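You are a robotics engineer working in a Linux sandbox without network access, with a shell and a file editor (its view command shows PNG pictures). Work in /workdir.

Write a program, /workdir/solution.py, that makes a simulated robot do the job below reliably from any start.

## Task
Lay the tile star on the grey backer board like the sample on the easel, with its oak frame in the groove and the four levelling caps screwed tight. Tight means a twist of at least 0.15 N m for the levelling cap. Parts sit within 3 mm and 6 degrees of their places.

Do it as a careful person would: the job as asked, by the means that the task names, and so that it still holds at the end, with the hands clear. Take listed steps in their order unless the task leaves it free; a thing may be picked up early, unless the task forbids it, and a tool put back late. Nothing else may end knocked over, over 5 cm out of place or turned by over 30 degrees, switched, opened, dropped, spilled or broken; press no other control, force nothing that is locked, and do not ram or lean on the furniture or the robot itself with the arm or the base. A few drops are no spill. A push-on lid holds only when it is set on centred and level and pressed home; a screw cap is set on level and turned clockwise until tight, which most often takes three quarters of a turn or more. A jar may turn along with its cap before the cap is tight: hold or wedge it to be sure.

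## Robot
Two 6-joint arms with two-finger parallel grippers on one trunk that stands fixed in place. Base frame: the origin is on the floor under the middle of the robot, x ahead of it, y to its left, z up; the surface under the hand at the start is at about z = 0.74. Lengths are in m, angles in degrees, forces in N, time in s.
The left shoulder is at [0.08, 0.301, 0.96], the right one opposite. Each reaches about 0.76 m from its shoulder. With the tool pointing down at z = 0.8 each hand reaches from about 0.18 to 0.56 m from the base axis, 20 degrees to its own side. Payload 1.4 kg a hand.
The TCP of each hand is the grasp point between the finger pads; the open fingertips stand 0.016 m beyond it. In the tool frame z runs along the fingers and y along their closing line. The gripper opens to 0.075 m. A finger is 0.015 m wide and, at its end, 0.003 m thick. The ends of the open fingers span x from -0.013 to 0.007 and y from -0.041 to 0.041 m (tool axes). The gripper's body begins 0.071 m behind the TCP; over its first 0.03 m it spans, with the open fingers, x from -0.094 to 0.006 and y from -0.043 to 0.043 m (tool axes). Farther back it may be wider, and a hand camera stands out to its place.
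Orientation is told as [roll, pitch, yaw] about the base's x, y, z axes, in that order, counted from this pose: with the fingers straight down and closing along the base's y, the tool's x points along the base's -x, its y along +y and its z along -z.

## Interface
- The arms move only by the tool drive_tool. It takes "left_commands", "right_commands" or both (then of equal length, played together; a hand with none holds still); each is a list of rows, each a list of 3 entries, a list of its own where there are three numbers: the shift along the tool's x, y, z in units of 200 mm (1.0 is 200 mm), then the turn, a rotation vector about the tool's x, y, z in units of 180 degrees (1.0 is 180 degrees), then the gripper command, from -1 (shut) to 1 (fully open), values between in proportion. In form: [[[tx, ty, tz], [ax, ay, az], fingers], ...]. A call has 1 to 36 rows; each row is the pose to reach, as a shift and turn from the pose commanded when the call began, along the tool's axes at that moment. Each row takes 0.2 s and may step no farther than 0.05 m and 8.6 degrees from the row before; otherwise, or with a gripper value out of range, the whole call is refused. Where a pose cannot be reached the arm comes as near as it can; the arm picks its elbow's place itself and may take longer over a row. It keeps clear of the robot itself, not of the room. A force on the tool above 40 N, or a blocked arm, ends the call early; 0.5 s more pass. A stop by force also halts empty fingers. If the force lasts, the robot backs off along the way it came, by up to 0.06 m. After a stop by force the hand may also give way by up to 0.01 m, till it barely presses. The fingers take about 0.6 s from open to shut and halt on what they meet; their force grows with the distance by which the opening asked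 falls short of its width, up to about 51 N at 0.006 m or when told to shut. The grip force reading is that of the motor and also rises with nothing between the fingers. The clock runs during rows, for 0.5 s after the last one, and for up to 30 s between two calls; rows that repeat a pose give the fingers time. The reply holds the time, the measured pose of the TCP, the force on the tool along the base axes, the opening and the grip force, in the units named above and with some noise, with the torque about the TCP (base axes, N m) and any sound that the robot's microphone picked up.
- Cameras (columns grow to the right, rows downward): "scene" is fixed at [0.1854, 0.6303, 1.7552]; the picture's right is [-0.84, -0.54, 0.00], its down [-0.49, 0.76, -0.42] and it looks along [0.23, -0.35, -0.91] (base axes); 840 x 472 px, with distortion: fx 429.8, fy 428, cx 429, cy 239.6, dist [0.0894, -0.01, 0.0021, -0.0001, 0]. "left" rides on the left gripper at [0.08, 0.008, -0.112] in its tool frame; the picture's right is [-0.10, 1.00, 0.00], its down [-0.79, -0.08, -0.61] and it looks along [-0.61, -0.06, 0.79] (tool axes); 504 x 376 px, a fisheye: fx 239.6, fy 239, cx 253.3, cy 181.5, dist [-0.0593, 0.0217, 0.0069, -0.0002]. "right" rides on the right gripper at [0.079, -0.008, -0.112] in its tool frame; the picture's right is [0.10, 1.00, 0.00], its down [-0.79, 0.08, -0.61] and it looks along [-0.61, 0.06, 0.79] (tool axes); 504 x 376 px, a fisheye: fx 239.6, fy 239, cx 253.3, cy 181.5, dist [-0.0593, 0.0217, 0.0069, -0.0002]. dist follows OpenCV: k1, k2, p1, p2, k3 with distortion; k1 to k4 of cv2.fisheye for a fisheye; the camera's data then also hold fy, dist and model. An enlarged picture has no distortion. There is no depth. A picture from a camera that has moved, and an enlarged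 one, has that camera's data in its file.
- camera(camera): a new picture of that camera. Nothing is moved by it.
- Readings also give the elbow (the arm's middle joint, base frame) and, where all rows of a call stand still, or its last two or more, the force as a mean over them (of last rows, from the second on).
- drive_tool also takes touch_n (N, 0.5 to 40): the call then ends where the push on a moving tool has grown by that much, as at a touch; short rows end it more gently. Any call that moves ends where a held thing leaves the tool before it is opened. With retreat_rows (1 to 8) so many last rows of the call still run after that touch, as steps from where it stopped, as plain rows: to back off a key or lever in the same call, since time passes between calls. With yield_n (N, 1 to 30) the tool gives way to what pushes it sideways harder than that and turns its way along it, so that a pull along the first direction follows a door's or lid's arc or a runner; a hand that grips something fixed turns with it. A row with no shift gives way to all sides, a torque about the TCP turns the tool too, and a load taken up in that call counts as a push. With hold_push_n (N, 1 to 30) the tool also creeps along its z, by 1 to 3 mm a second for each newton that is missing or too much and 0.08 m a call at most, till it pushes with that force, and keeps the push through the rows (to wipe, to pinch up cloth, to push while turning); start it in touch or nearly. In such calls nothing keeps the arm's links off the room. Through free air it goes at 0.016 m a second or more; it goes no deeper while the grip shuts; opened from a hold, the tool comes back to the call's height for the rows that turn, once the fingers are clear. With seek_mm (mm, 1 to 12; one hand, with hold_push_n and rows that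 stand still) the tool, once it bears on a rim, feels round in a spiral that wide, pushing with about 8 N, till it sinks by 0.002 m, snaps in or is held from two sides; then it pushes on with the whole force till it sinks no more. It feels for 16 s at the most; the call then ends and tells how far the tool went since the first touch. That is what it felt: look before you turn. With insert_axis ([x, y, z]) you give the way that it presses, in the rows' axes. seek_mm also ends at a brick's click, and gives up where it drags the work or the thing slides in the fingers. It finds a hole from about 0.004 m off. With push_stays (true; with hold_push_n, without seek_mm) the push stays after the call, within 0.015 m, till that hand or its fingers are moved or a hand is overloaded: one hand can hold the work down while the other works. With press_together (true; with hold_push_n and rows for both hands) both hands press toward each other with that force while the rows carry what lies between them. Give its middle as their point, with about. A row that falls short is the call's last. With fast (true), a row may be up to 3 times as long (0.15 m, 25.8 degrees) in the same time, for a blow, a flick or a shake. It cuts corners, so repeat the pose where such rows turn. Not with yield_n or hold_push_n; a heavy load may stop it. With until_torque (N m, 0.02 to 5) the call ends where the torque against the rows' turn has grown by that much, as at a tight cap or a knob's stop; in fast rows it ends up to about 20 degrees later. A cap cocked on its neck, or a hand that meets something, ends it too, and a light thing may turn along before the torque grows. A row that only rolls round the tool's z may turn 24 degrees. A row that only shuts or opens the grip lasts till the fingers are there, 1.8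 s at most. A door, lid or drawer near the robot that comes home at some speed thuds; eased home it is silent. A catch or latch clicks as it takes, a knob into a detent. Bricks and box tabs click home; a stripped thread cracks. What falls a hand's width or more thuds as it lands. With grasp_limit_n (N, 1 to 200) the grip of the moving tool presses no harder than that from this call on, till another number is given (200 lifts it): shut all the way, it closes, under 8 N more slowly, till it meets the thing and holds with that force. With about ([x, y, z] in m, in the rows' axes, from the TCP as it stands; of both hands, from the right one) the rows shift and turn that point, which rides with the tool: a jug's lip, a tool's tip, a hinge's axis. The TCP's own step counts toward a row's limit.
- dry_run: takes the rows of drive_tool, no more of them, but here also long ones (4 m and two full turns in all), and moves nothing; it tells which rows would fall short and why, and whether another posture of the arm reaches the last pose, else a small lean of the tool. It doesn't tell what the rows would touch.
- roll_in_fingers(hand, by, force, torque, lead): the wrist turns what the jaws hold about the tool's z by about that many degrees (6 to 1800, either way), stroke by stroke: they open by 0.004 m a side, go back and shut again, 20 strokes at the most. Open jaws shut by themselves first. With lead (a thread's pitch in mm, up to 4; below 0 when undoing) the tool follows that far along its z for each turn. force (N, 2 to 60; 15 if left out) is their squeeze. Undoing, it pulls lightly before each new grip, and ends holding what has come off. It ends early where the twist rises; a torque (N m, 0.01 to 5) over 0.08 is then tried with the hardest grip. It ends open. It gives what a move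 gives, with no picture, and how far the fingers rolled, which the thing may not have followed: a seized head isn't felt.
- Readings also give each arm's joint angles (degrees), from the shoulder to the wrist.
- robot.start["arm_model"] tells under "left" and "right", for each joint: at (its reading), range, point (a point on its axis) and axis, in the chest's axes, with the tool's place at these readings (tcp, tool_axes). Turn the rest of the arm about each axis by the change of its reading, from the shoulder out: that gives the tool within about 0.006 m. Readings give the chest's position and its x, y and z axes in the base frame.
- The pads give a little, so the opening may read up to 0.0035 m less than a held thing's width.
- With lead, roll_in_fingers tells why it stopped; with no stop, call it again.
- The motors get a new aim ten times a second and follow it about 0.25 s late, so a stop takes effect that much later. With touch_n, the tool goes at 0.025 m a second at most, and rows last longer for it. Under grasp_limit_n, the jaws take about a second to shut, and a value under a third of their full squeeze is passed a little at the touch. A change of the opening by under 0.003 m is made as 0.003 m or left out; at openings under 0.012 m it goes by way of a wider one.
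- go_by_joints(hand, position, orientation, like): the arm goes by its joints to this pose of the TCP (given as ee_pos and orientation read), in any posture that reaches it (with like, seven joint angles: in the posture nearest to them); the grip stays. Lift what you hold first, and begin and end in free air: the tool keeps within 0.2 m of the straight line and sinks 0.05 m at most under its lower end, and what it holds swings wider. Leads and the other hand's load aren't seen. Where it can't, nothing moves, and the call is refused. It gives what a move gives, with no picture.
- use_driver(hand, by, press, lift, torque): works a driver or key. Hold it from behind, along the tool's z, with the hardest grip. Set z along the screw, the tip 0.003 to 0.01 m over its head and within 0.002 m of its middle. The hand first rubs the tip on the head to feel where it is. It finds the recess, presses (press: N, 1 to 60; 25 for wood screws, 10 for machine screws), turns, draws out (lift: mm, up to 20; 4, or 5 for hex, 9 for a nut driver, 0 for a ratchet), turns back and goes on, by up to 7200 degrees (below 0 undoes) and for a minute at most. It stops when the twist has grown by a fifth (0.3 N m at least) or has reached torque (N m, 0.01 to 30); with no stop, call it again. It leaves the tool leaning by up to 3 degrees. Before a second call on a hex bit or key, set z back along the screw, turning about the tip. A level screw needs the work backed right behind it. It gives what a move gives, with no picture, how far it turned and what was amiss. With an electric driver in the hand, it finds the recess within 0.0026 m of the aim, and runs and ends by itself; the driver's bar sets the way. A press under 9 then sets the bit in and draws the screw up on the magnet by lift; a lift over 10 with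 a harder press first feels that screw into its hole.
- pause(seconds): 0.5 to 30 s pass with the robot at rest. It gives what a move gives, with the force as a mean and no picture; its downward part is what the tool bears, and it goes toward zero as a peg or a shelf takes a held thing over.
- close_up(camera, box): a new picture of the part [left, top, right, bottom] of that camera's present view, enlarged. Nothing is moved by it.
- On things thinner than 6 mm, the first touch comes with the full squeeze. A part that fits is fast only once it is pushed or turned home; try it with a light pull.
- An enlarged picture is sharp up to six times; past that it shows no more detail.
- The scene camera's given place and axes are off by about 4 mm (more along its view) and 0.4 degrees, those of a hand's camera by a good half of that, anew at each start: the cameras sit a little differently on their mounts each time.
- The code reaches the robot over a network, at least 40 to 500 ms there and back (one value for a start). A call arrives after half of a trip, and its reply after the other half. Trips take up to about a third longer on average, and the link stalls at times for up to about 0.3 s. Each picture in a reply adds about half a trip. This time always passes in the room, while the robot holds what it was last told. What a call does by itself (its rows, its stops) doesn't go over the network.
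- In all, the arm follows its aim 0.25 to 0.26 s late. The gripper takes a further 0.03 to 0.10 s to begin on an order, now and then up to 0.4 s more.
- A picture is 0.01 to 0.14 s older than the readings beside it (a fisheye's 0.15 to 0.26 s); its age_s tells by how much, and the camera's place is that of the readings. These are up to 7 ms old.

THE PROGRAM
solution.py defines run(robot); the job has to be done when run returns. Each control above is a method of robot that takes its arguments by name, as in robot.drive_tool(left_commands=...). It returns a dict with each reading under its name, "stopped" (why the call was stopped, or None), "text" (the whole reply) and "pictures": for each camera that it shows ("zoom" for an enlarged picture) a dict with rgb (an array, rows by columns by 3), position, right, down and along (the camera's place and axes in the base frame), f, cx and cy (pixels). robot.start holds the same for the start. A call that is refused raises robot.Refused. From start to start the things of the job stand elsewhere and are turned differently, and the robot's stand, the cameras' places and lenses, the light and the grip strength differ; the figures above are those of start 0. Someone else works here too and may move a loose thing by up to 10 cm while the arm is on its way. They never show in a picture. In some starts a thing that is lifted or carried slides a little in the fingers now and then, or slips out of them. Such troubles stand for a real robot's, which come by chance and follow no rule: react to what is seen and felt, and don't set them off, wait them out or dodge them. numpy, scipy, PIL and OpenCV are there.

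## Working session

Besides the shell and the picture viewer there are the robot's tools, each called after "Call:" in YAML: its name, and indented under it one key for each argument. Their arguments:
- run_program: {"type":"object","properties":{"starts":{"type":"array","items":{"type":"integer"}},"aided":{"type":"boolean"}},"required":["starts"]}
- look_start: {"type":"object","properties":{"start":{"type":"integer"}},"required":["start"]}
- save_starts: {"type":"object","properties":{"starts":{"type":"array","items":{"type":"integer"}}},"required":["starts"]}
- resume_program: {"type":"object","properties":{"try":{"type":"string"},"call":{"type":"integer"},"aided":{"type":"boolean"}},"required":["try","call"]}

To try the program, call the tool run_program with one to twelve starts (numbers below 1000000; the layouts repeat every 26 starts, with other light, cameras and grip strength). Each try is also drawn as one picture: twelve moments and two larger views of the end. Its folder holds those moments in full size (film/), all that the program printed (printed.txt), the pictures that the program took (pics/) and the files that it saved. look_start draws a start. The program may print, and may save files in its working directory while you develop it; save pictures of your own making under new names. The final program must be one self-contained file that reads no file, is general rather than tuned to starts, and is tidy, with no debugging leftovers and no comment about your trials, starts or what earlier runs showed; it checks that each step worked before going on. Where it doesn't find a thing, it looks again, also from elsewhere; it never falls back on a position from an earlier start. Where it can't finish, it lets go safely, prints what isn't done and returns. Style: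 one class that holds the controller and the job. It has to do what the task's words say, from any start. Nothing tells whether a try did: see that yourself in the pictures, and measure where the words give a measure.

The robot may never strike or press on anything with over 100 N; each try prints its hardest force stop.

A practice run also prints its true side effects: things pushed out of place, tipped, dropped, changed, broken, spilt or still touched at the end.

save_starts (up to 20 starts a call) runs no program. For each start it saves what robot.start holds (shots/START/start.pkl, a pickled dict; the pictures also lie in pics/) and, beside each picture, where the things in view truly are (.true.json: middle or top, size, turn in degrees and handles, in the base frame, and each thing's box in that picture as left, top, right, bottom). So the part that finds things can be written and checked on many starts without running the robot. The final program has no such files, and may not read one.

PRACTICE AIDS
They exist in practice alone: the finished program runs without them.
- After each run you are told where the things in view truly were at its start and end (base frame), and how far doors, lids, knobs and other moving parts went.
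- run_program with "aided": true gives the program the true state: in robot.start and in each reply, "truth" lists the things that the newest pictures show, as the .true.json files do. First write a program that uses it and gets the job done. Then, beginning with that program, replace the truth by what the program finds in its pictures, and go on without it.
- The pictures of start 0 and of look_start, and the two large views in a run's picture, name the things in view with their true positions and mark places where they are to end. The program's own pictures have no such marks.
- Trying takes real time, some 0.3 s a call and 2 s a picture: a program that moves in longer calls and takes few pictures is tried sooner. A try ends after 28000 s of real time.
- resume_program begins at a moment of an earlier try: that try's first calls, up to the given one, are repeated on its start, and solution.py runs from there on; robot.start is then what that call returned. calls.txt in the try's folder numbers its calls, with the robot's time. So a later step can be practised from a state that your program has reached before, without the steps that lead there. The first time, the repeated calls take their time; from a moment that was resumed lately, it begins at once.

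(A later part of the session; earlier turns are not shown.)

Call:
run_program:
  starts: [60,61,62,63,64,65,66,67,68,69]

```text
start 60: the program ran to its end; ended at 1260 s after 557 calls; force stops 0; side effects: none; picture: runs/055_start60/film.png
truly, at the start (base frame, m): blue and white tile middle [0.247, -0.007, 0.745], turned 180.0 degrees; green and white tile middle [0.24, -0.104, 0.745], turned -67.0 degrees; oak frame strip middle [0.44, 0.413, 0.752], turned 83.0 degrees; blue and white tile middle [0.308, 0.282, 0.745], turned 55.0 degrees; green and white tile middle [0.31, -0.359, 0.745], turned -175.0 degrees; oak frame strip middle [0.47, -0.184, 0.752], turned 175.0 degrees; blue and white tile middle [0.284, 0.378, 0.745], turned 152.0 degrees; green and white tile middle [0.528, -0.431, 0.745], turned 165.0 degrees; oak frame strip middle [0.588, 0.341, 0.752], turned 62.0 degrees; blue and white tile middle [0.296, 0.173, 0.745], turned 153.0 degrees; green and white tile middle [0.293, -0.206, 0.745], turned -137.0 degrees; oak frame strip middle [0.566, -0.262, 0.752], turned 8.0 degrees; levelling cap middle [0.562, 0.196, 0.751], turned -152.0 degrees; levelling cap middle [0.418, -0.48, 0.751], turned -148.0 degrees; levelling cap middle [0.369, 0.493, 0.751], turned 23.0 degrees; levelling cap middle [0.228, -0.286, 0.751], turned 138.0 degrees
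truly, at the end (base frame, m): blue and white tile middle [0.476, 0.009, 0.761], turned -90.0 degrees; green and white tile middle [0.476, 0.071, 0.761], turned 0.0 degrees; oak frame strip middle [0.511, 0.017, 0.763], turned -90.0 degrees; blue and white tile middle [0.415, 0.071, 0.761], turned 0.0 degrees; green and white tile middle [0.354, -0.051, 0.761], turned -180.0 degrees; oak frame strip middle [0.422, -0.086, 0.763], turned -180.0 degrees; blue and white tile middle [0.354, 0.01, 0.761], turned 90.0 degrees; green and white tile middle [0.354, 0.071, 0.761], turned 90.0 degrees; oak frame strip middle [0.41, 0.106, 0.763], turned 0.0 degrees; blue and white tile middle [0.415, -0.051, 0.761], turned 180.0 degrees; green and white tile middle [0.476, -0.051, 0.761], turned -90.0 degrees; oak frame strip middle [0.319, 0.003, 0.763], turned 90.0 degrees; levelling cap middle [0.385, 0.04, 0.777], turned 141.0 degrees; levelling cap middle [0.445, -0.021, 0.777], turned -117.0 degrees; levelling cap middle [0.445, 0.04, 0.777], turned -80.0 degrees; levelling cap middle [0.385, -0.021, 0.777], turned 165.0 degrees
Setback: a part is not where it was
The star is laid and framed, and its caps are tight

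start 61: the program ran to its end; ended at 1604 s after 590 calls; force stops 0; side effects: none; picture: runs/055_start61/film.png
truly, at the start (base frame, m): blue and white tile middle [0.342, -0.082, 0.745], turned -153.0 degrees; green and white tile middle [0.319, -0.187, 0.745], turned -168.0 degrees; oak frame strip middle [0.483, 0.507, 0.752], turned -88.0 degrees; blue and white tile middle [0.386, 0.362, 0.745], turned -10.0 degrees; green and white tile middle [0.446, -0.249, 0.745], turned 69.0 degrees; oak frame strip middle [0.589, -0.297, 0.752], turned 55.0 degrees; blue and white tile middle [0.391, 0.173, 0.745], turned -139.0 degrees; green and white tile middle [0.468, -0.154, 0.745], turned 110.0 degrees; oak frame strip middle [0.642, 0.157, 0.752], turned 180.0 degrees; blue and white tile middle [0.34, 0.019, 0.745], turned -163.0 degrees; green and white tile middle [0.534, -0.511, 0.745], turned 131.0 degrees; oak frame strip middle [0.716, -0.219, 0.752], turned -74.0 degrees; levelling cap middle [0.366, 0.275, 0.751], turned -163.0 degrees; levelling cap middle [0.345, -0.484, 0.751], turned -77.0 degrees; levelling cap middle [0.341, 0.454, 0.751], turned 67.0 degrees; levelling cap middle [0.468, -0.361, 0.751], turned -154.0 degrees
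truly, at the end (base frame, m): blue and white tile middle [0.515, -0.051, 0.761], turned 180.0 degrees; green and white tile middle [0.454, -0.051, 0.761], turned -180.0 degrees; oak frame strip middle [0.611, 0.017, 0.763], turned 90.0 degrees; blue and white tile middle [0.516, 0.071, 0.761], turned 0.0 degrees; green and white tile middle [0.454, 0.071, 0.761], turned 90.0 degrees; oak frame strip middle [0.522, -0.086, 0.763], turned 0.0 degrees; blue and white tile middle [0.576, 0.009, 0.761], turned -90.0 degrees; green and white tile middle [0.576, 0.071, 0.761], turned 0.0 degrees; oak frame strip middle [0.419, 0.003, 0.763], turned 90.0 degrees; blue and white tile middle [0.454, 0.01, 0.761], turned 90.0 degrees; green and white tile middle [0.576, -0.051, 0.761], turned -90.0 degrees; oak frame strip middle [0.51, 0.106, 0.763], turned 180.0 degrees; levelling cap middle [0.485, 0.04, 0.777], turned -177.0 degrees; levelling cap middle [0.485, -0.021, 0.777], turned -96.0 degrees; levelling cap middle [0.545, 0.04, 0.777], turned -30.0 degrees; levelling cap middle [0.545, -0.021, 0.777], turned -164.0 degrees
The star is laid and framed, and its caps are tight

start 62: the program ran to its end; ended at 1521 s after 607 calls; force stops 0; side effects: none; picture: runs/055_start62/film.png
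truly, at the start (base frame, m): blue and white tile middle [0.502, 0.404, 0.745], turned -6.0 degrees; green and white tile middle [0.421, -0.406, 0.745], turned 173.0 degrees; oak frame strip middle [0.569, 0.245, 0.752], turned -87.0 degrees; blue and white tile middle [0.369, 0.384, 0.745], turned 67.0 degrees; green and white tile middle [0.357, -0.221, 0.745], turned 10.0 degrees; oak frame strip middle [0.535, -0.341, 0.752], turned 90.0 degrees; blue and white tile middle [0.464, 0.14, 0.745], turned 83.0 degrees; green and white tile middle [0.506, -0.538, 0.745], turned 45.0 degrees; oak frame strip middle [0.631, 0.273, 0.752], turned -89.0 degrees; blue and white tile middle [0.696, 0.18, 0.745], turned -82.0 degrees; green and white tile middle [0.47, -0.32, 0.745], turned 107.0 degrees; oak frame strip middle [0.771, -0.261, 0.752], turned -26.0 degrees; levelling cap middle [0.365, 0.137, 0.751], turned 145.0 degrees; levelling cap middle [0.675, -0.356, 0.751], turned 147.0 degrees; levelling cap middle [0.381, 0.239, 0.751], turned 171.0 degrees; levelling cap middle [0.462, -0.213, 0.751], turned 160.0 degrees
truly, at the end (base frame, m): blue and white tile middle [0.577, -0.041, 0.761], turned -91.0 degrees; green and white tile middle [0.576, -0.101, 0.761], turned -90.0 degrees; oak frame strip middle [0.419, -0.047, 0.763], turned -90.0 degrees; blue and white tile middle [0.515, 0.021, 0.761], turned 0.0 degrees; green and white tile middle [0.454, -0.101, 0.761], turned 180.0 degrees; oak frame strip middle [0.611, -0.033, 0.763], turned -90.0 degrees; blue and white tile middle [0.454, -0.04, 0.761], turned 90.0 degrees; green and white tile middle [0.576, 0.021, 0.761], turned 0.0 degrees; oak frame strip middle [0.51, 0.056, 0.763],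 turned 0.0 degrees; blue and white tile middle [0.516, -0.101, 0.761], turned -180.0 degrees; green and white tile middle [0.454, 0.021, 0.761], turned 90.0 degrees; oak frame strip middle [0.522, -0.136, 0.763], turned 0.0 degrees; levelling cap middle [0.545, -0.01, 0.777], turned 129.0 degrees; levelling cap middle [0.484, -0.071, 0.777], turned 150.0 degrees; levelling cap middle [0.485, -0.01, 0.777], turned 60.0 degrees; levelling cap middle [0.545, -0.071, 0.777], turned 156.0 degrees
Setback: the hand did not get there
Setback: a part is not where it was
Setback: the hand did not get there
Setback: the hand did not get there
Setback: the hand did not get there
Setback: the hand did not get there
The star is laid and framed, and its caps are tight

start 63: the program ran to its end; ended at 1440 s after 631 calls; force stops 0; side effects: none; picture: runs/055_start63/film.png
truly, at the start (base frame, m): blue and white tile middle [0.396, 0.045, 0.745], turned 141.0 degrees; green and white tile middle [0.403, -0.113, 0.745], turned -86.0 degrees; oak frame strip middle [0.593, 0.279, 0.752], turned -80.0 degrees; blue and white tile middle [0.392, 0.278, 0.745], turned -107.0 degrees; green and white tile middle [0.424, -0.422, 0.745], turned 167.0 degrees; oak frame strip middle [0.529, -0.313, 0.752], turned -84.0 degrees; blue and white tile middle [0.637, 0.453, 0.745], turned -26.0 degrees; green and white tile middle [0.64, -0.202, 0.745], turned -107.0 degrees; oak frame strip middle [0.765, 0.184, 0.752], turned 6.0 degrees; blue and white tile middle [0.469, 0.364, 0.745], turned 94.0 degrees; green and white tile middle [0.727, -0.247, 0.745], turned 21.0 degrees; oak frame strip middle [0.636, -0.369, 0.752], turned 106.0 degrees; levelling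 cap middle [0.446, 0.132, 0.751], turned 97.0 degrees; levelling cap middle [0.425, -0.245, 0.751], turned 175.0 degrees; levelling cap middle [0.499, 0.233, 0.751], turned -127.0 degrees; levelling cap middle [0.38, -0.301, 0.751], turned -73.0 degrees
truly, at the end (base frame, m): blue and white tile middle [0.565, -0.101, 0.761], turned 180.0 degrees; green and white tile middle [0.626, -0.101, 0.761], turned -90.0 degrees; oak frame strip middle [0.469, -0.047, 0.763], turned -90.0 degrees; blue and white tile middle [0.504, -0.04, 0.761], turned 90.0 degrees; green and white tile middle [0.504, -0.101, 0.761], turned 180.0 degrees; oak frame strip middle [0.661, -0.033, 0.763], turned 90.0 degrees; blue and white tile middle [0.627, -0.041, 0.761], turned -91.0 degrees; green and white tile middle [0.504, 0.021, 0.761], turned 90.0 degrees; oak frame strip middle [0.56, 0.056, 0.763], turned 0.0 degrees; blue and white tile middle [0.565, 0.021, 0.761], turned 0.0 degrees; green and white tile middle [0.626, 0.02, 0.761], turned 0.0 degrees; oak frame strip middle [0.572, -0.136, 0.763], turned -180.0 degrees; levelling cap middle [0.535, -0.01, 0.777], turned 59.0 degrees; levelling cap middle [0.595, -0.071, 0.777], turned 139.0 degrees; levelling cap middle [0.535, -0.071, 0.777], turned 161.0 degrees; levelling cap middle [0.595, -0.01, 0.777], turned -133.0 degrees
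The star is laid and framed, and its caps are tight

start 64: the program ran to its end; ended at 1439 s after 566 calls; force stops 0; side effects: none; picture: runs/055_start64/film.png
truly, at the start (base frame, m): blue and white tile middle [0.291, 0.056, 0.745], turned -86.0 degrees; green and white tile middle [0.311, -0.224, 0.745], turned -71.0 degrees; oak frame strip middle [0.592, 0.126, 0.752], turned 129.0 degrees; blue and white tile middle [0.332, 0.424, 0.745], turned -14.0 degrees; green and white tile middle [0.648, -0.356, 0.745], turned -51.0 degrees; oak frame strip middle [0.513, -0.273, 0.752], turned 120.0 degrees; blue and white tile middle [0.298, -0.056, 0.745], turned -24.0 degrees; green and white tile middle [0.638, -0.224, 0.745], turned 93.0 degrees; oak frame strip middle [0.365, 0.151, 0.752], turned 166.0 degrees; blue and white tile middle [0.459, 0.238, 0.745], turned 83.0 degrees; green and white tile middle [0.401, -0.238, 0.745], turned -38.0 degrees; oak frame strip middle [0.489, -0.437, 0.752], turned -30.0 degrees; levelling cap middle [0.356, 0.224, 0.751], turned -63.0 degrees; levelling cap middle [0.362, -0.562, 0.751], turned 163.0 degrees; levelling cap middle [0.664, 0.356, 0.751], turned -34.0 degrees; levelling cap middle [0.309, -0.331, 0.751], turned 146.0 degrees
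truly, at the end (base frame, m): blue and white tile middle [0.526, -0.041, 0.761], turned -90.0 degrees; green and white tile middle [0.404, -0.101, 0.761], turned -180.0 degrees; oak frame strip middle [0.561, -0.033, 0.763], turned 90.0 degrees; blue and white tile middle [0.465, 0.021, 0.761], turned 0.0 degrees; green and white tile middle [0.526, -0.101, 0.761], turned -90.0 degrees; oak frame strip middle [0.472, -0.136, 0.763], turned 180.0 degrees; blue and white tile middle [0.465, -0.101, 0.761], turned 180.0 degrees; green and white tile middle [0.526, 0.02, 0.761], turned 0.0 degrees; oak frame strip middle [0.46, 0.056, 0.763], turned 180.0 degrees; blue and white tile middle [0.404, -0.04, 0.761], turned 90.0 degrees; green and white tile middle [0.404, 0.02, 0.761], turned 90.0 degrees; oak frame strip middle [0.369, -0.047, 0.763], turned 90.0 degrees; levelling cap middle [0.435, -0.01, 0.777], turned 171.0 degrees; levelling cap middle [0.495, -0.071, 0.777], turned -140.0 degrees; levelling cap middle [0.435, -0.071, 0.777], turned -104.0 degrees; levelling cap middle [0.495, -0.01, 0.777], turned 83.0 degrees
The star is laid and framed, and its caps are tight

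start 65: the program ran to its end; ended at 1474 s after 620 calls; force stops 0; side effects: none; picture: runs/055_start65/film.png
truly, at the start (base frame, m): blue and white tile middle [0.361, -0.174, 0.745], turned 2.0 degrees; green and white tile middle [0.5, -0.267, 0.745], turned -87.0 degrees; oak frame strip middle [0.581, 0.25, 0.752], turned 91.0 degrees; blue and white tile middle [0.466, 0.331, 0.745], turned -106.0 degrees; green and white tile middle [0.492, -0.512, 0.745], turned 9.0 degrees; oak frame strip middle [0.555, -0.26, 0.752], turned -90.0 degrees; blue and white tile middle [0.57, 0.432, 0.745], turned -105.0 degrees; green and white tile middle [0.691, -0.221, 0.745], turned 17.0 degrees; oak frame strip middle [0.638, 0.232, 0.752], turned -96.0 degrees; blue and white tile middle [0.354, 0.095, 0.745], turned 169.0 degrees; green and white tile middle [0.345, -0.046, 0.745], turned -73.0 degrees; oak frame strip middle [0.596, -0.359, 0.752], turned -95.0 degrees; levelling cap middle [0.347, 0.197, 0.751], turned 4.0 degrees; levelling cap middle [0.476, -0.148, 0.751], turned 24.0 degrees; levelling cap middle [0.758, 0.182, 0.751], turned 63.0 degrees; levelling cap middle [0.426, -0.403, 0.751], turned 68.0 degrees
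truly, at the end (base frame, m): blue and white tile middle [0.515, 0.071, 0.761], turned 0.0 degrees; green and white tile middle [0.454, -0.051, 0.761], turned 180.0 degrees; oak frame strip middle [0.419, 0.003, 0.763], turned 90.0 degrees; blue and white tile middle [0.515, -0.051, 0.761], turned -180.0 degrees; green and white tile middle [0.576, 0.07, 0.761], turned 0.0 degrees; oak frame strip middle [0.611, 0.017, 0.763], turned -90.0 degrees; blue and white tile middle [0.577, 0.009, 0.761], turned -90.0 degrees; green and white tile middle [0.576, -0.051, 0.761], turned -90.0 degrees; oak frame strip middle [0.509, 0.106, 0.763], turned 0.0 degrees; blue and white tile middle [0.454, 0.009, 0.761], turned 90.0 degrees; green and white tile middle [0.454, 0.071, 0.761], turned 90.0 degrees; oak frame strip middle [0.522, -0.086, 0.763], turned 0.0 degrees; levelling cap middle [0.545, 0.04, 0.777], turned -53.0 degrees; levelling cap middle [0.485, -0.02, 0.777], turned -57.0 degrees; levelling cap middle [0.485, 0.04, 0.777], turned -36.0 degrees; levelling cap middle [0.545, -0.02, 0.777], turned 154.0 degrees
Setback: a part is not where it was
The star is laid and framed, and its caps are tight

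start 66: the program ran to its end; ended at 1489 s after 604 calls; force stops 0; side effects: none; picture: runs/055_start66/film.png
truly, at the start (base frame, m): blue and white tile middle [0.362, 0.115, 0.745], turned -152.0 degrees; green and white tile middle [0.385, -0.499, 0.745], turned -38.0 degrees; oak frame strip middle [0.544, 0.133, 0.752], turned -85.0 degrees; blue and white tile middle [0.429, 0.295, 0.745], turned 160.0 degrees; green and white tile middle [0.367, -0.273, 0.745], turned -64.0 degrees; oak frame strip middle [0.528, -0.332, 0.752], turned -110.0 degrees; blue and white tile middle [0.344, -0.081, 0.745], turned 46.0 degrees; green and white tile middle [0.438, -0.38, 0.745], turned 89.0 degrees; oak frame strip middle [0.656, 0.024, 0.752], turned 101.0 degrees; blue and white tile middle [0.749, 0.174, 0.745], turned 8.0 degrees; green and white tile middle [0.707, -0.454, 0.745], turned 166.0 degrees; oak frame strip middle [0.699, -0.329, 0.752], turned 47.0 degrees; levelling cap middle [0.527, 0.435, 0.751], turned 149.0 degrees; levelling cap middle [0.343, -0.411, 0.751], turned -132.0 degrees; levelling cap middle [0.449, 0.185, 0.751], turned -53.0 degrees; levelling cap middle [0.621, -0.571, 0.751], turned 40.0 degrees
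truly, at the end (base frame, m): blue and white tile middle [0.515, -0.151, 0.761], turned 180.0 degrees; green and white tile middle [0.454, -0.151, 0.761], turned 180.0 degrees; oak frame strip middle [0.419, -0.097, 0.763], turned -90.0 degrees; blue and white tile middle [0.515, -0.029, 0.761], turned 0.0 degrees; green and white tile middle [0.576, -0.151, 0.761], turned -90.0 degrees; oak frame strip middle [0.611, -0.083, 0.763], turned -90.0 degrees; blue and white tile middle [0.454, -0.09, 0.761], turned 90.0 degrees; green and white tile middle [0.454, -0.029, 0.761], turned 90.0 degrees; oak frame strip middle [0.508, 0.006, 0.763], turned -180.0 degrees; blue and white tile middle [0.577, -0.091, 0.761], turned -90.0 degrees; green and white tile middle [0.576, -0.029, 0.761], turned 0.0 degrees; oak frame strip middle [0.522, -0.186, 0.763], turned 0.0 degrees; levelling cap middle [0.485, -0.06, 0.777], turned 67.0 degrees; levelling cap middle [0.545, -0.121, 0.777], turned -15.0 degrees; levelling cap middle [0.545, -0.06, 0.777], turned -36.0 degrees; levelling cap middle [0.484, -0.121, 0.777], turned 65.0 degrees
Setback: a part is not where it was
The star is laid and framed, and its caps are tight

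start 67: the program ran to its end; ended at 1320 s after 577 calls; force stops 0; side effects: none; picture: runs/055_start67/film.png
truly, at the start (base frame, m): blue and white tile middle [0.289, -0.073, 0.745], turned -152.0 degrees; green and white tile middle [0.481, -0.255, 0.745], turned 0.0 degrees; oak frame strip middle [0.458, 0.221, 0.752], turned -126.0 degrees; blue and white tile middle [0.485, 0.369, 0.745], turned 80.0 degrees; green and white tile middle [0.284, -0.407, 0.745], turned -88.0 degrees; oak frame strip middle [0.474, -0.608, 0.752], turned -159.0 degrees; blue and white tile middle [0.336, 0.065, 0.745], turned -3.0 degrees; green and white tile middle [0.564, -0.351, 0.745], turned 111.0 degrees; oak frame strip middle [0.697, 0.128, 0.752], turned 140.0 degrees; blue and white tile middle [0.429, 0.078, 0.745], turned 2.0 degrees; green and white tile middle [0.451, -0.389, 0.745], turned -21.0 degrees; oak frame strip middle [0.375, -0.318, 0.752], turned 85.0 degrees; levelling cap middle [0.34, 0.194, 0.751], turned -90.0 degrees; levelling cap middle [0.507, -0.471, 0.751], turned 175.0 degrees; levelling cap middle [0.267, 0.293, 0.751], turned -5.0 degrees; levelling cap middle [0.308, -0.331, 0.751], turned -62.0 degrees
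truly, at the end (base frame, m): blue and white tile middle [0.465, -0.151, 0.761], turned 180.0 degrees; green and white tile middle [0.404, -0.151, 0.761], turned -179.0 degrees; oak frame strip middle [0.561, -0.083, 0.763], turned 90.0 degrees; blue and white tile middle [0.466, -0.029, 0.761], turned 0.0 degrees; green and white tile middle [0.404, -0.029, 0.761], turned 90.0 degrees; oak frame strip middle [0.369, -0.097, 0.763], turned -90.0 degrees; blue and white tile middle [0.526, -0.09, 0.761], turned -90.0 degrees; green and white tile middle [0.526, -0.029, 0.761], turned 0.0 degrees; oak frame strip middle [0.46, 0.006, 0.763], turned 180.0 degrees; blue and white tile middle [0.404, -0.089, 0.761], turned 90.0 degrees; green and white tile middle [0.525, -0.151, 0.761], turned -90.0 degrees; oak frame strip middle [0.472, -0.186, 0.763], turned 180.0 degrees; levelling cap middle [0.435, -0.06, 0.777], turned 168.0 degrees; levelling cap middle [0.495, -0.06, 0.777], turned -132.0 degrees; levelling cap middle [0.435, -0.12, 0.777], turned -137.0 degrees; levelling cap middle [0.495, -0.12, 0.777], turned 51.0 degrees
The star is laid and framed, and its caps are tight

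start 68: the program ran to its end; ended at 1438 s after 562 calls; force stops 0; side effects: none; picture: runs/055_start68/film.png
truly, at the start (base frame, m): blue and white tile middle [0.362, 0.145, 0.745], turned -126.0 degrees; green and white tile middle [0.412, -0.16, 0.745], turned -95.0 degrees; oak frame strip middle [0.552, 0.236, 0.752], turned -74.0 degrees; blue and white tile middle [0.35, -0.019, 0.745], turned 138.0 degrees; green and white tile middle [0.419, -0.263, 0.745], turned 116.0 degrees; oak frame strip middle [0.574, -0.443, 0.752], turned 92.0 degrees; blue and white tile middle [0.389, 0.331, 0.745], turned -135.0 degrees; green and white tile middle [0.409, -0.361, 0.745], turned 106.0 degrees; oak frame strip middle [0.609, 0.273, 0.752], turned -89.0 degrees; blue and white tile middle [0.428, 0.233, 0.745], turned 11.0 degrees; green and white tile middle [0.384, -0.471, 0.745], turned -60.0 degrees; oak frame strip middle [0.604, -0.22, 0.752], turned 80.0 degrees; levelling cap middle [0.669, 0.385, 0.751], turned -68.0 degrees; levelling cap middle [0.332, -0.108, 0.751], turned 136.0 degrees; levelling cap middle [0.66, 0.119, 0.751], turned 158.0 degrees; levelling cap middle [0.464, -0.467, 0.751], turned 15.0 degrees
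truly, at the end (base frame, m): blue and white tile middle [0.576, 0.009, 0.761], turned -90.0 degrees; green and white tile middle [0.576, 0.071, 0.761], turned 0.0 degrees; oak frame strip middle [0.611, 0.017, 0.763], turned -90.0 degrees; blue and white tile middle [0.515, -0.051, 0.761], turned 180.0 degrees; green and white tile middle [0.454, 0.071, 0.761], turned 90.0 degrees; oak frame strip middle [0.522, -0.086, 0.763], turned -180.0 degrees; blue and white tile middle [0.454, 0.01, 0.761], turned 90.0 degrees; green and white tile middle [0.454, -0.051, 0.761], turned 180.0 degrees; oak frame strip middle [0.509, 0.106, 0.763], turned 0.0 degrees; blue and white tile middle [0.515, 0.071, 0.761], turned 0.0 degrees; green and white tile middle [0.576, -0.051, 0.761], turned -90.0 degrees; oak frame strip middle [0.419, 0.003, 0.763], turned 90.0 degrees; levelling cap middle [0.485, 0.04, 0.777], turned -154.0 degrees; levelling cap middle [0.545, 0.04, 0.777], turned 174.0 degrees; levelling cap middle [0.485, -0.021, 0.777], turned 88.0 degrees; levelling cap middle [0.545, -0.021, 0.777], turned 59.0 degrees
The star is laid and framed, and its caps are tight

start 69: the program ran to its end; ended at 1798 s after 797 calls; force stops 0; side effects: none; picture: runs/055_start69/film.png
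truly, at the start (base frame, m): blue and white tile middle [0.405, 0.103, 0.745], turned 174.0 degrees; green and white tile middle [0.44, -0.192, 0.745], turned -124.0 degrees; oak frame strip middle [0.619, 0.313, 0.752], turned 50.0 degrees; blue and white tile middle [0.404, 0.344, 0.745], turned -69.0 degrees; green and white tile middle [0.623, -0.18, 0.745], turned 12.0 degrees; oak frame strip middle [0.639, -0.477, 0.752], turned -2.0 degrees; blue and white tile middle [0.669, 0.187, 0.745], turned -80.0 degrees; green and white tile middle [0.689, -0.309, 0.745], turned -27.0 degrees; oak frame strip middle [0.749, 0.266, 0.752], turned -75.0 degrees; blue and white tile middle [0.424, 0.237, 0.745], turned -67.0 degrees; green and white tile middle [0.401, -0.459, 0.745], turned 159.0 degrees; oak frame strip middle [0.497, -0.382, 0.752], turned -171.0 degrees; levelling cap middle [0.514, 0.232, 0.751], turned -172.0 degrees; levelling cap middle [0.366, -0.259, 0.751], turned -84.0 degrees; levelling cap middle [0.486, 0.498, 0.751], turned -4.0 degrees; levelling cap middle [0.516, -0.278, 0.751], turned -81.0 degrees
truly, at the end (base frame, m): blue and white tile middle [0.504, 0.01, 0.761], turned 90.0 degrees; green and white tile middle [0.626, -0.051, 0.761], turned -90.0 degrees; oak frame strip middle [0.661, 0.017, 0.763], turned -90.0 degrees; blue and white tile middle [0.627, 0.01, 0.761], turned -90.0 degrees; green and white tile middle [0.504, 0.071, 0.761], turned 90.0 degrees; oak frame strip middle [0.469, 0.003, 0.763], turned 90.0 degrees; blue and white tile middle [0.565, -0.051, 0.761], turned -180.0 degrees; green and white tile middle [0.626, 0.071, 0.761], turned 0.0 degrees; oak frame strip middle [0.56, 0.106, 0.763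], turned -180.0 degrees; blue and white tile middle [0.566, 0.071, 0.761], turned 0.0 degrees; green and white tile middle [0.504, -0.051, 0.761], turned 180.0 degrees; oak frame strip middle [0.571, -0.086, 0.763], turned -180.0 degrees; levelling cap middle [0.595, 0.04, 0.777], turned 178.0 degrees; levelling cap middle [0.535, -0.02, 0.777], turned -19.0 degrees; levelling cap middle [0.535, 0.04, 0.777], turned -52.0 degrees; levelling cap middle [0.595, -0.02, 0.777], turned -105.0 degrees
A frame strip is not in its place
A frame strip is not in its place
A frame strip is not in its place
Setback: a cap does not get tight
Setback: a part is not where it was
The star is laid and framed, and its caps are tight
```

```bash
cd /workdir; cmp solution.py final_v1.py && echo same; ls runs/055_start69; cat runs/055_start69/printed.txt; tail -30 runs/055_start69/calls.txt | cut -c1-220
```

```text
same
calls.txt
film
film.png
pics
printed.txt
solution.py
A frame strip is not in its place
A frame strip is not in its place
A frame strip is not in its place
Setback: a cap does not get tight
Setback: a part is not where it was
The star is laid and framed, and its caps are tight
768 1737.9 s drive_tool
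769 1742.4 s drive_tool
770 1743.4 s drive_tool
771 1744.6 s drive_tool
772 1748.8 s drive_tool
773 1750.1 s drive_tool
774 1755.3 s drive_tool
775 1756.3 s drive_tool
776 1757.5 s drive_tool
777 1761.6 s drive_tool
778 1762.8 s drive_tool
779 1763.9 s drive_tool
780 1764.9 s drive_tool
781 1766.2 s drive_tool
782 1767.2 s drive_tool
783 1768.4 s drive_tool
784 1769.5 s drive_tool
785 1770.5 s drive_tool
786 1771.5 s drive_tool
787 1773.5 s drive_tool
788 1774.4 s go_by_joints
789 1780.4 s drive_tool
790 1781.3 s go_by_joints
791 1786.3 s drive_tool
792 1786.4 s close_up
793 1788.6 s drive_tool
794 1788.7 s close_up
795 1790.9 s drive_tool
796 1791.0 s close_up
797 1797.9 s drive_tool
```

View /workdir/runs/055_start69/film.png

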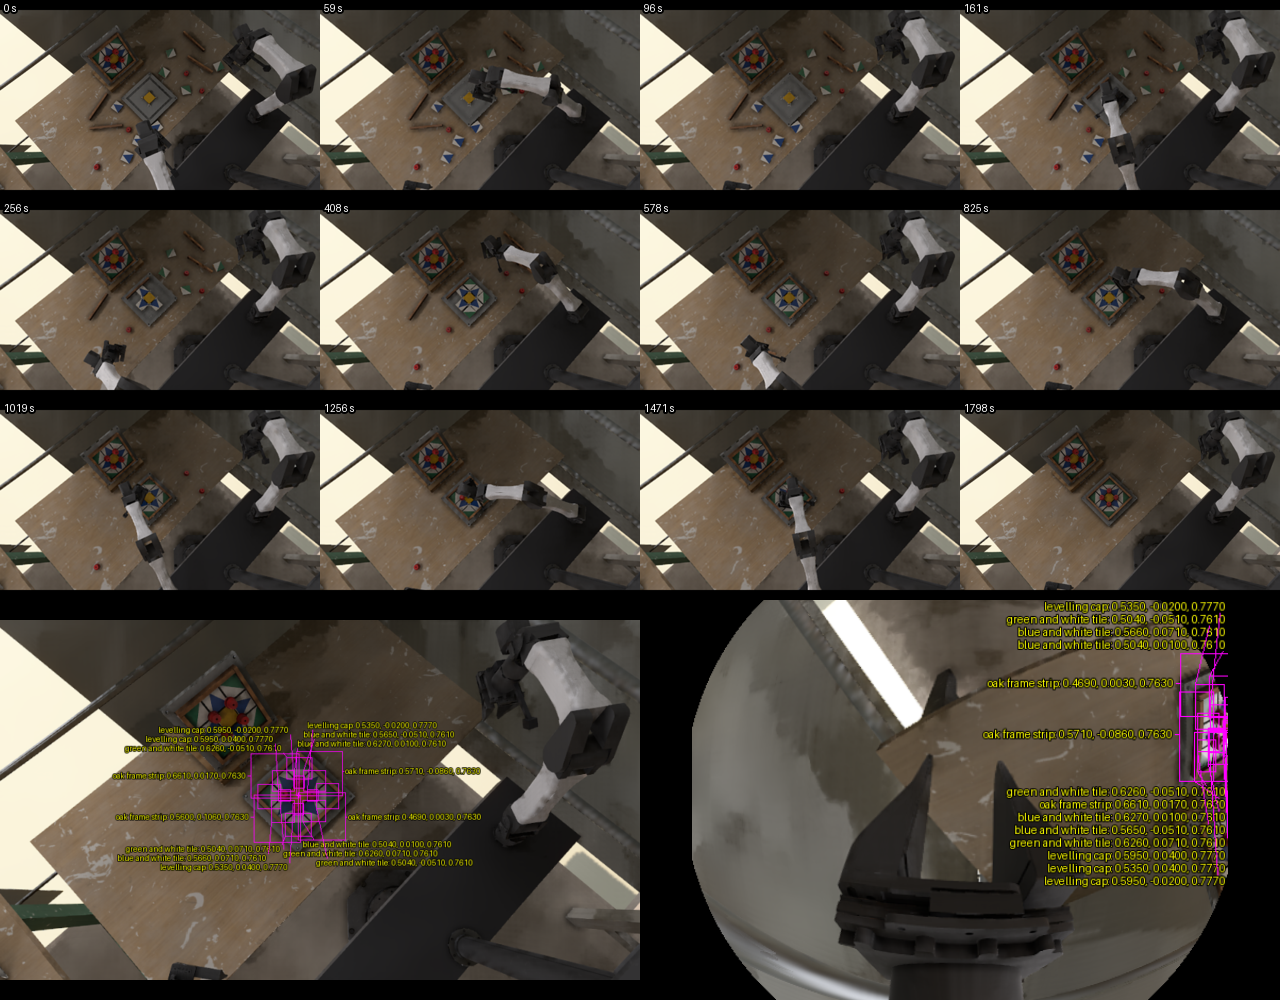

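```bash
cd /workdir; grep -n "def tighten" -A42 solution.py; grep -n "def seat\b" -A62 solution.py; grep -n "did not get there" -B16 solution.py; ls runs/055_start69/pics | wc -l; ls runs/055_start69/pics | head
```

```text
2025:    def tighten(self, slot):
2026-        """Turn a cap clockwise, stroke by stroke, till two strokes in a row end on the twist asked for."""
2027-        sweep = min(self.sweeps(slot), key=lambda option: option.cost, default=None)
2028-        if sweep is None:
2029-            return self.clear_away((self.board @ slot.frame)[:3, 3])
2030-        hand, grip, rows = sweep.hand, sweep.grip, int(sweep.span / (7 * DEG)) + 1
2031-        self.go(hand, self.board @ slot.frame @ pose(rz(sweep.first), 0.022 * UP) @ grip, RELEASE["cap"])
2032-        frame = self.fit_board(self.look_at(hand, "cap")) @ slot.frame
2033-        stops, limit = 0, slot.turned + 1.5 * THREAD_TURN
2034-        while stops < 2 and slot.turned < limit:
2035-            rise = (1 * MM + THREAD * max(1 - slot.turned / THREAD_TURN, 0)) * UP
2036-            first, last = (frame @ pose(rz(yaw), rise) for yaw in (sweep.first, sweep.first - sweep.span))
2037-            self.slide(hand, [first @ grip], pace=13 * MM if slot.turned else 4 * MM)
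2038-            self.set_fingers(hand, 0.0)
2039-            if abs(self.arms[hand].opening - HELD_OPENING["cap"]) > 2.5 * MM:
2040-                break
2041-            reply = self.bear(hand, grip, [(last, -1.0 * UP, rows)], until_torque=TIGHT)
2042-            gone = sweep.span - to_twist(inverse(last @ grip) @ self.true_tool(hand))[:3] @ grip[2, :3]
2043-            slot.turned += gone
2044-            stops = stops * (gone < 25 * DEG) + 1 if reply["stopped"] else 0
2045-            self.relax(hand)
2046-            self.set_fingers(hand, RELEASE["cap"])
2047-        if stops < 2:
2048-            self.set_fingers(hand, RELEASE["cap"])
2049-        self.lift(hand, 0.025)
2050-        if stops < 2:
2051-            self.suspect = True
2052-            raise self.failure(hand, first @ grip, "a cap does not get tight")
2053-        slot.tight, slot.part.pose = True, self.board @ slot.frame
2054-
2055-    # ---- The job ----
2056-
2057-    def open_slots(self):
2058-        """The slots whose turn it is. A strip that is tilted in goes before the tiles.
2059-
2060-        The strips go in clockwise from the far one, which leaves their tails free; far caps go first.
2061-        """
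2062-        def rank(slot):
2063-            within = {"strip": -slot.quarter % 4, "cap": slot.quarter in (1, 2)}.get(slot.kind, 0)
2064-            return (-1, 0) if slot.early else (list(SLOT).index(slot.kind), within)
2065-
2066-        slots = [slot for slot in self.slots if not slot.part]
2067-        return [slot for slot in slots if rank(slot) == min(map(rank, slots))]
1944:    def seat(self, hand, slots):
1945-        """Bring the held part home in the easiest of the slots, and let go."""
1946-        held = self.arms[hand].held
1947-        part = held.part
1948-        ending = self.ending(hand, inverse(held.plain), slots, self.obstacles(part))
1949-        if ending is None:
1950-            raise Setback("the part cannot be seated as it is held")
1951-        slot = ending.slot
1952-        self.rename_grip(hand, ending.grip)
1953-        self.go(hand, self.board @ slot.frame @ self.seating(slot, ending.grip, ending.tilt)[0][0] @ inverse(held.pose))
1954-        for attempt in range(10 if part.kind == "cap" else 3):
1955-            view = self.look_at(hand, part.kind)
1956-            if not self.fit_held(view):
1957-                raise Setback("the part sits awry in the fingers")
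1958-            frame, grip = self.fit_board(view) @ slot.frame, inverse(held.pose)
1959-            if not self.ending(hand, grip, [slot], self.obstacles(part), slack=4 * MM):
1960-                raise self.failure(hand, self.true_tool(hand), "the part has slid too far in the fingers")
1961-            steps = [(frame @ step, frame[:3, :3] @ force, rows)
1962-                     for step, force, rows in self.seating(slot, grip, ending.tilt, attempt)]
1963-            self.slide(hand, [steps[0][0] @ grip], pace=4 * MM)
1964-            self.bear(hand, grip, steps[1:])
1965-            if ending.tilt == STEEP:
1966-                self.trim(hand, steps[1:])
1967-            miss = inverse(steps[-1][0]) @ self.true_tool(hand) @ held.pose
1968-            if self.is_home(part.kind, miss):
1969-                break
1970-            self.suspect = True
1971-            self.slide(hand, [shift(z=0.012) @ self.true_tool(hand), steps[0][0] @ grip], pace=5 * MM)
1972-        else:
1973-            raise self.failure(hand, steps[0][0] @ grip, "the part does not go home")
1974-        if part.kind == "strip":
1975-            self.relax(hand)
1976-        if ending.tilt == STEEP:
1977-            self.ease_in(hand, frame)
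1978-        else:
1979-            self.let_go(hand, RELEASE[part.kind])
1980-        self.lay(part, slot)
1981-        self.slack = 0.0
1982-        view = self.look_at(hand, part.kind)
1983-        view.correction = self.board @ inverse(self.fit_board(view))
1984-        amiss = [each for each in self.unclamped() if not self.is_laid([view], each)]
1985-        self.suspect = bool(amiss)
1986-        if slot.early and any(each is slot for each in amiss):
1987-            self.unlay(slot)
1988-
1989-    def trim(self, hand, steps):
1990-        """Set a strip down anew till it stands just inside the edge of the bed, with little to spare either way."""
1991-        held, goal, aside = self.arms[hand].held, steps[-1][0], 0.0
1992-        for _ in range(3):
1993-            short = 1 * MM - (inverse(goal) @ self.true_tool(hand) @ held.pose)[1, 3]
1994-            if abs(short) < 1.2 * MM:
1995-                return
1996-            aside += 0.8 * short
1997-            self.bear(hand, inverse(held.pose), [(frame @ shift(y=aside), force, rows) for frame, force, rows in steps])
1998-
1999-    @staticmethod
2000-    def is_home(kind, miss):
2001-        """Whether a part that misses its last step by this much has gone home."""
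2002-        gone = apply(miss, FOOTPRINT[kind]) - FOOTPRINT[kind]
2003-        if kind == "strip":
2004-            return abs(gone[:, 1].mean()) < 5.5 * MM and np.all(np.abs(gone) < np.array([11, 8, 6]) * MM)
2005-        return gone[:, 2].max() < 2.8 * MM and np.abs(miss[:3, 3] - 3 * MM * OUTWARD[kind])[:2].max() < 6.5 * MM
2006-
1750-        for other, arm in self.arms.items():
1751-            if other != hand and not arm.parked:
1752-                self.park(other)
1753-        arm = self.arms[hand]
1754-        held = arm.held
1755-        load = apply(held.pose, PART_POINTS[held.part.kind]) if held else ()
1756-        way = self.route(hand, goal, arm.opening if held else opening, load, [held and held.part])
1757-        if way is None:
1758-            raise self.failure(hand, goal, "there is no clear way")
1759-        arm.parked = False
1760-        for stops in (way, [goal]):
1761-            self.swing(hand, stops, None if held else 2 * opening / OPEN - 1)
1762-            off = np.linalg.norm((self.true_tool(hand) - goal)[:3, 3])
1763-            if not 0.008 < off < 0.025:
1764-                break
1765-        if off > 0.012:
1766:            raise self.failure(hand, goal, "the hand did not get there")
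276
000_left.json
000_left.png
000_right.json
000_right.png
000_scene.json
000_scene.png
007_zoom.json
007_zoom.png
010_zoom.json
010_zoom.png
```

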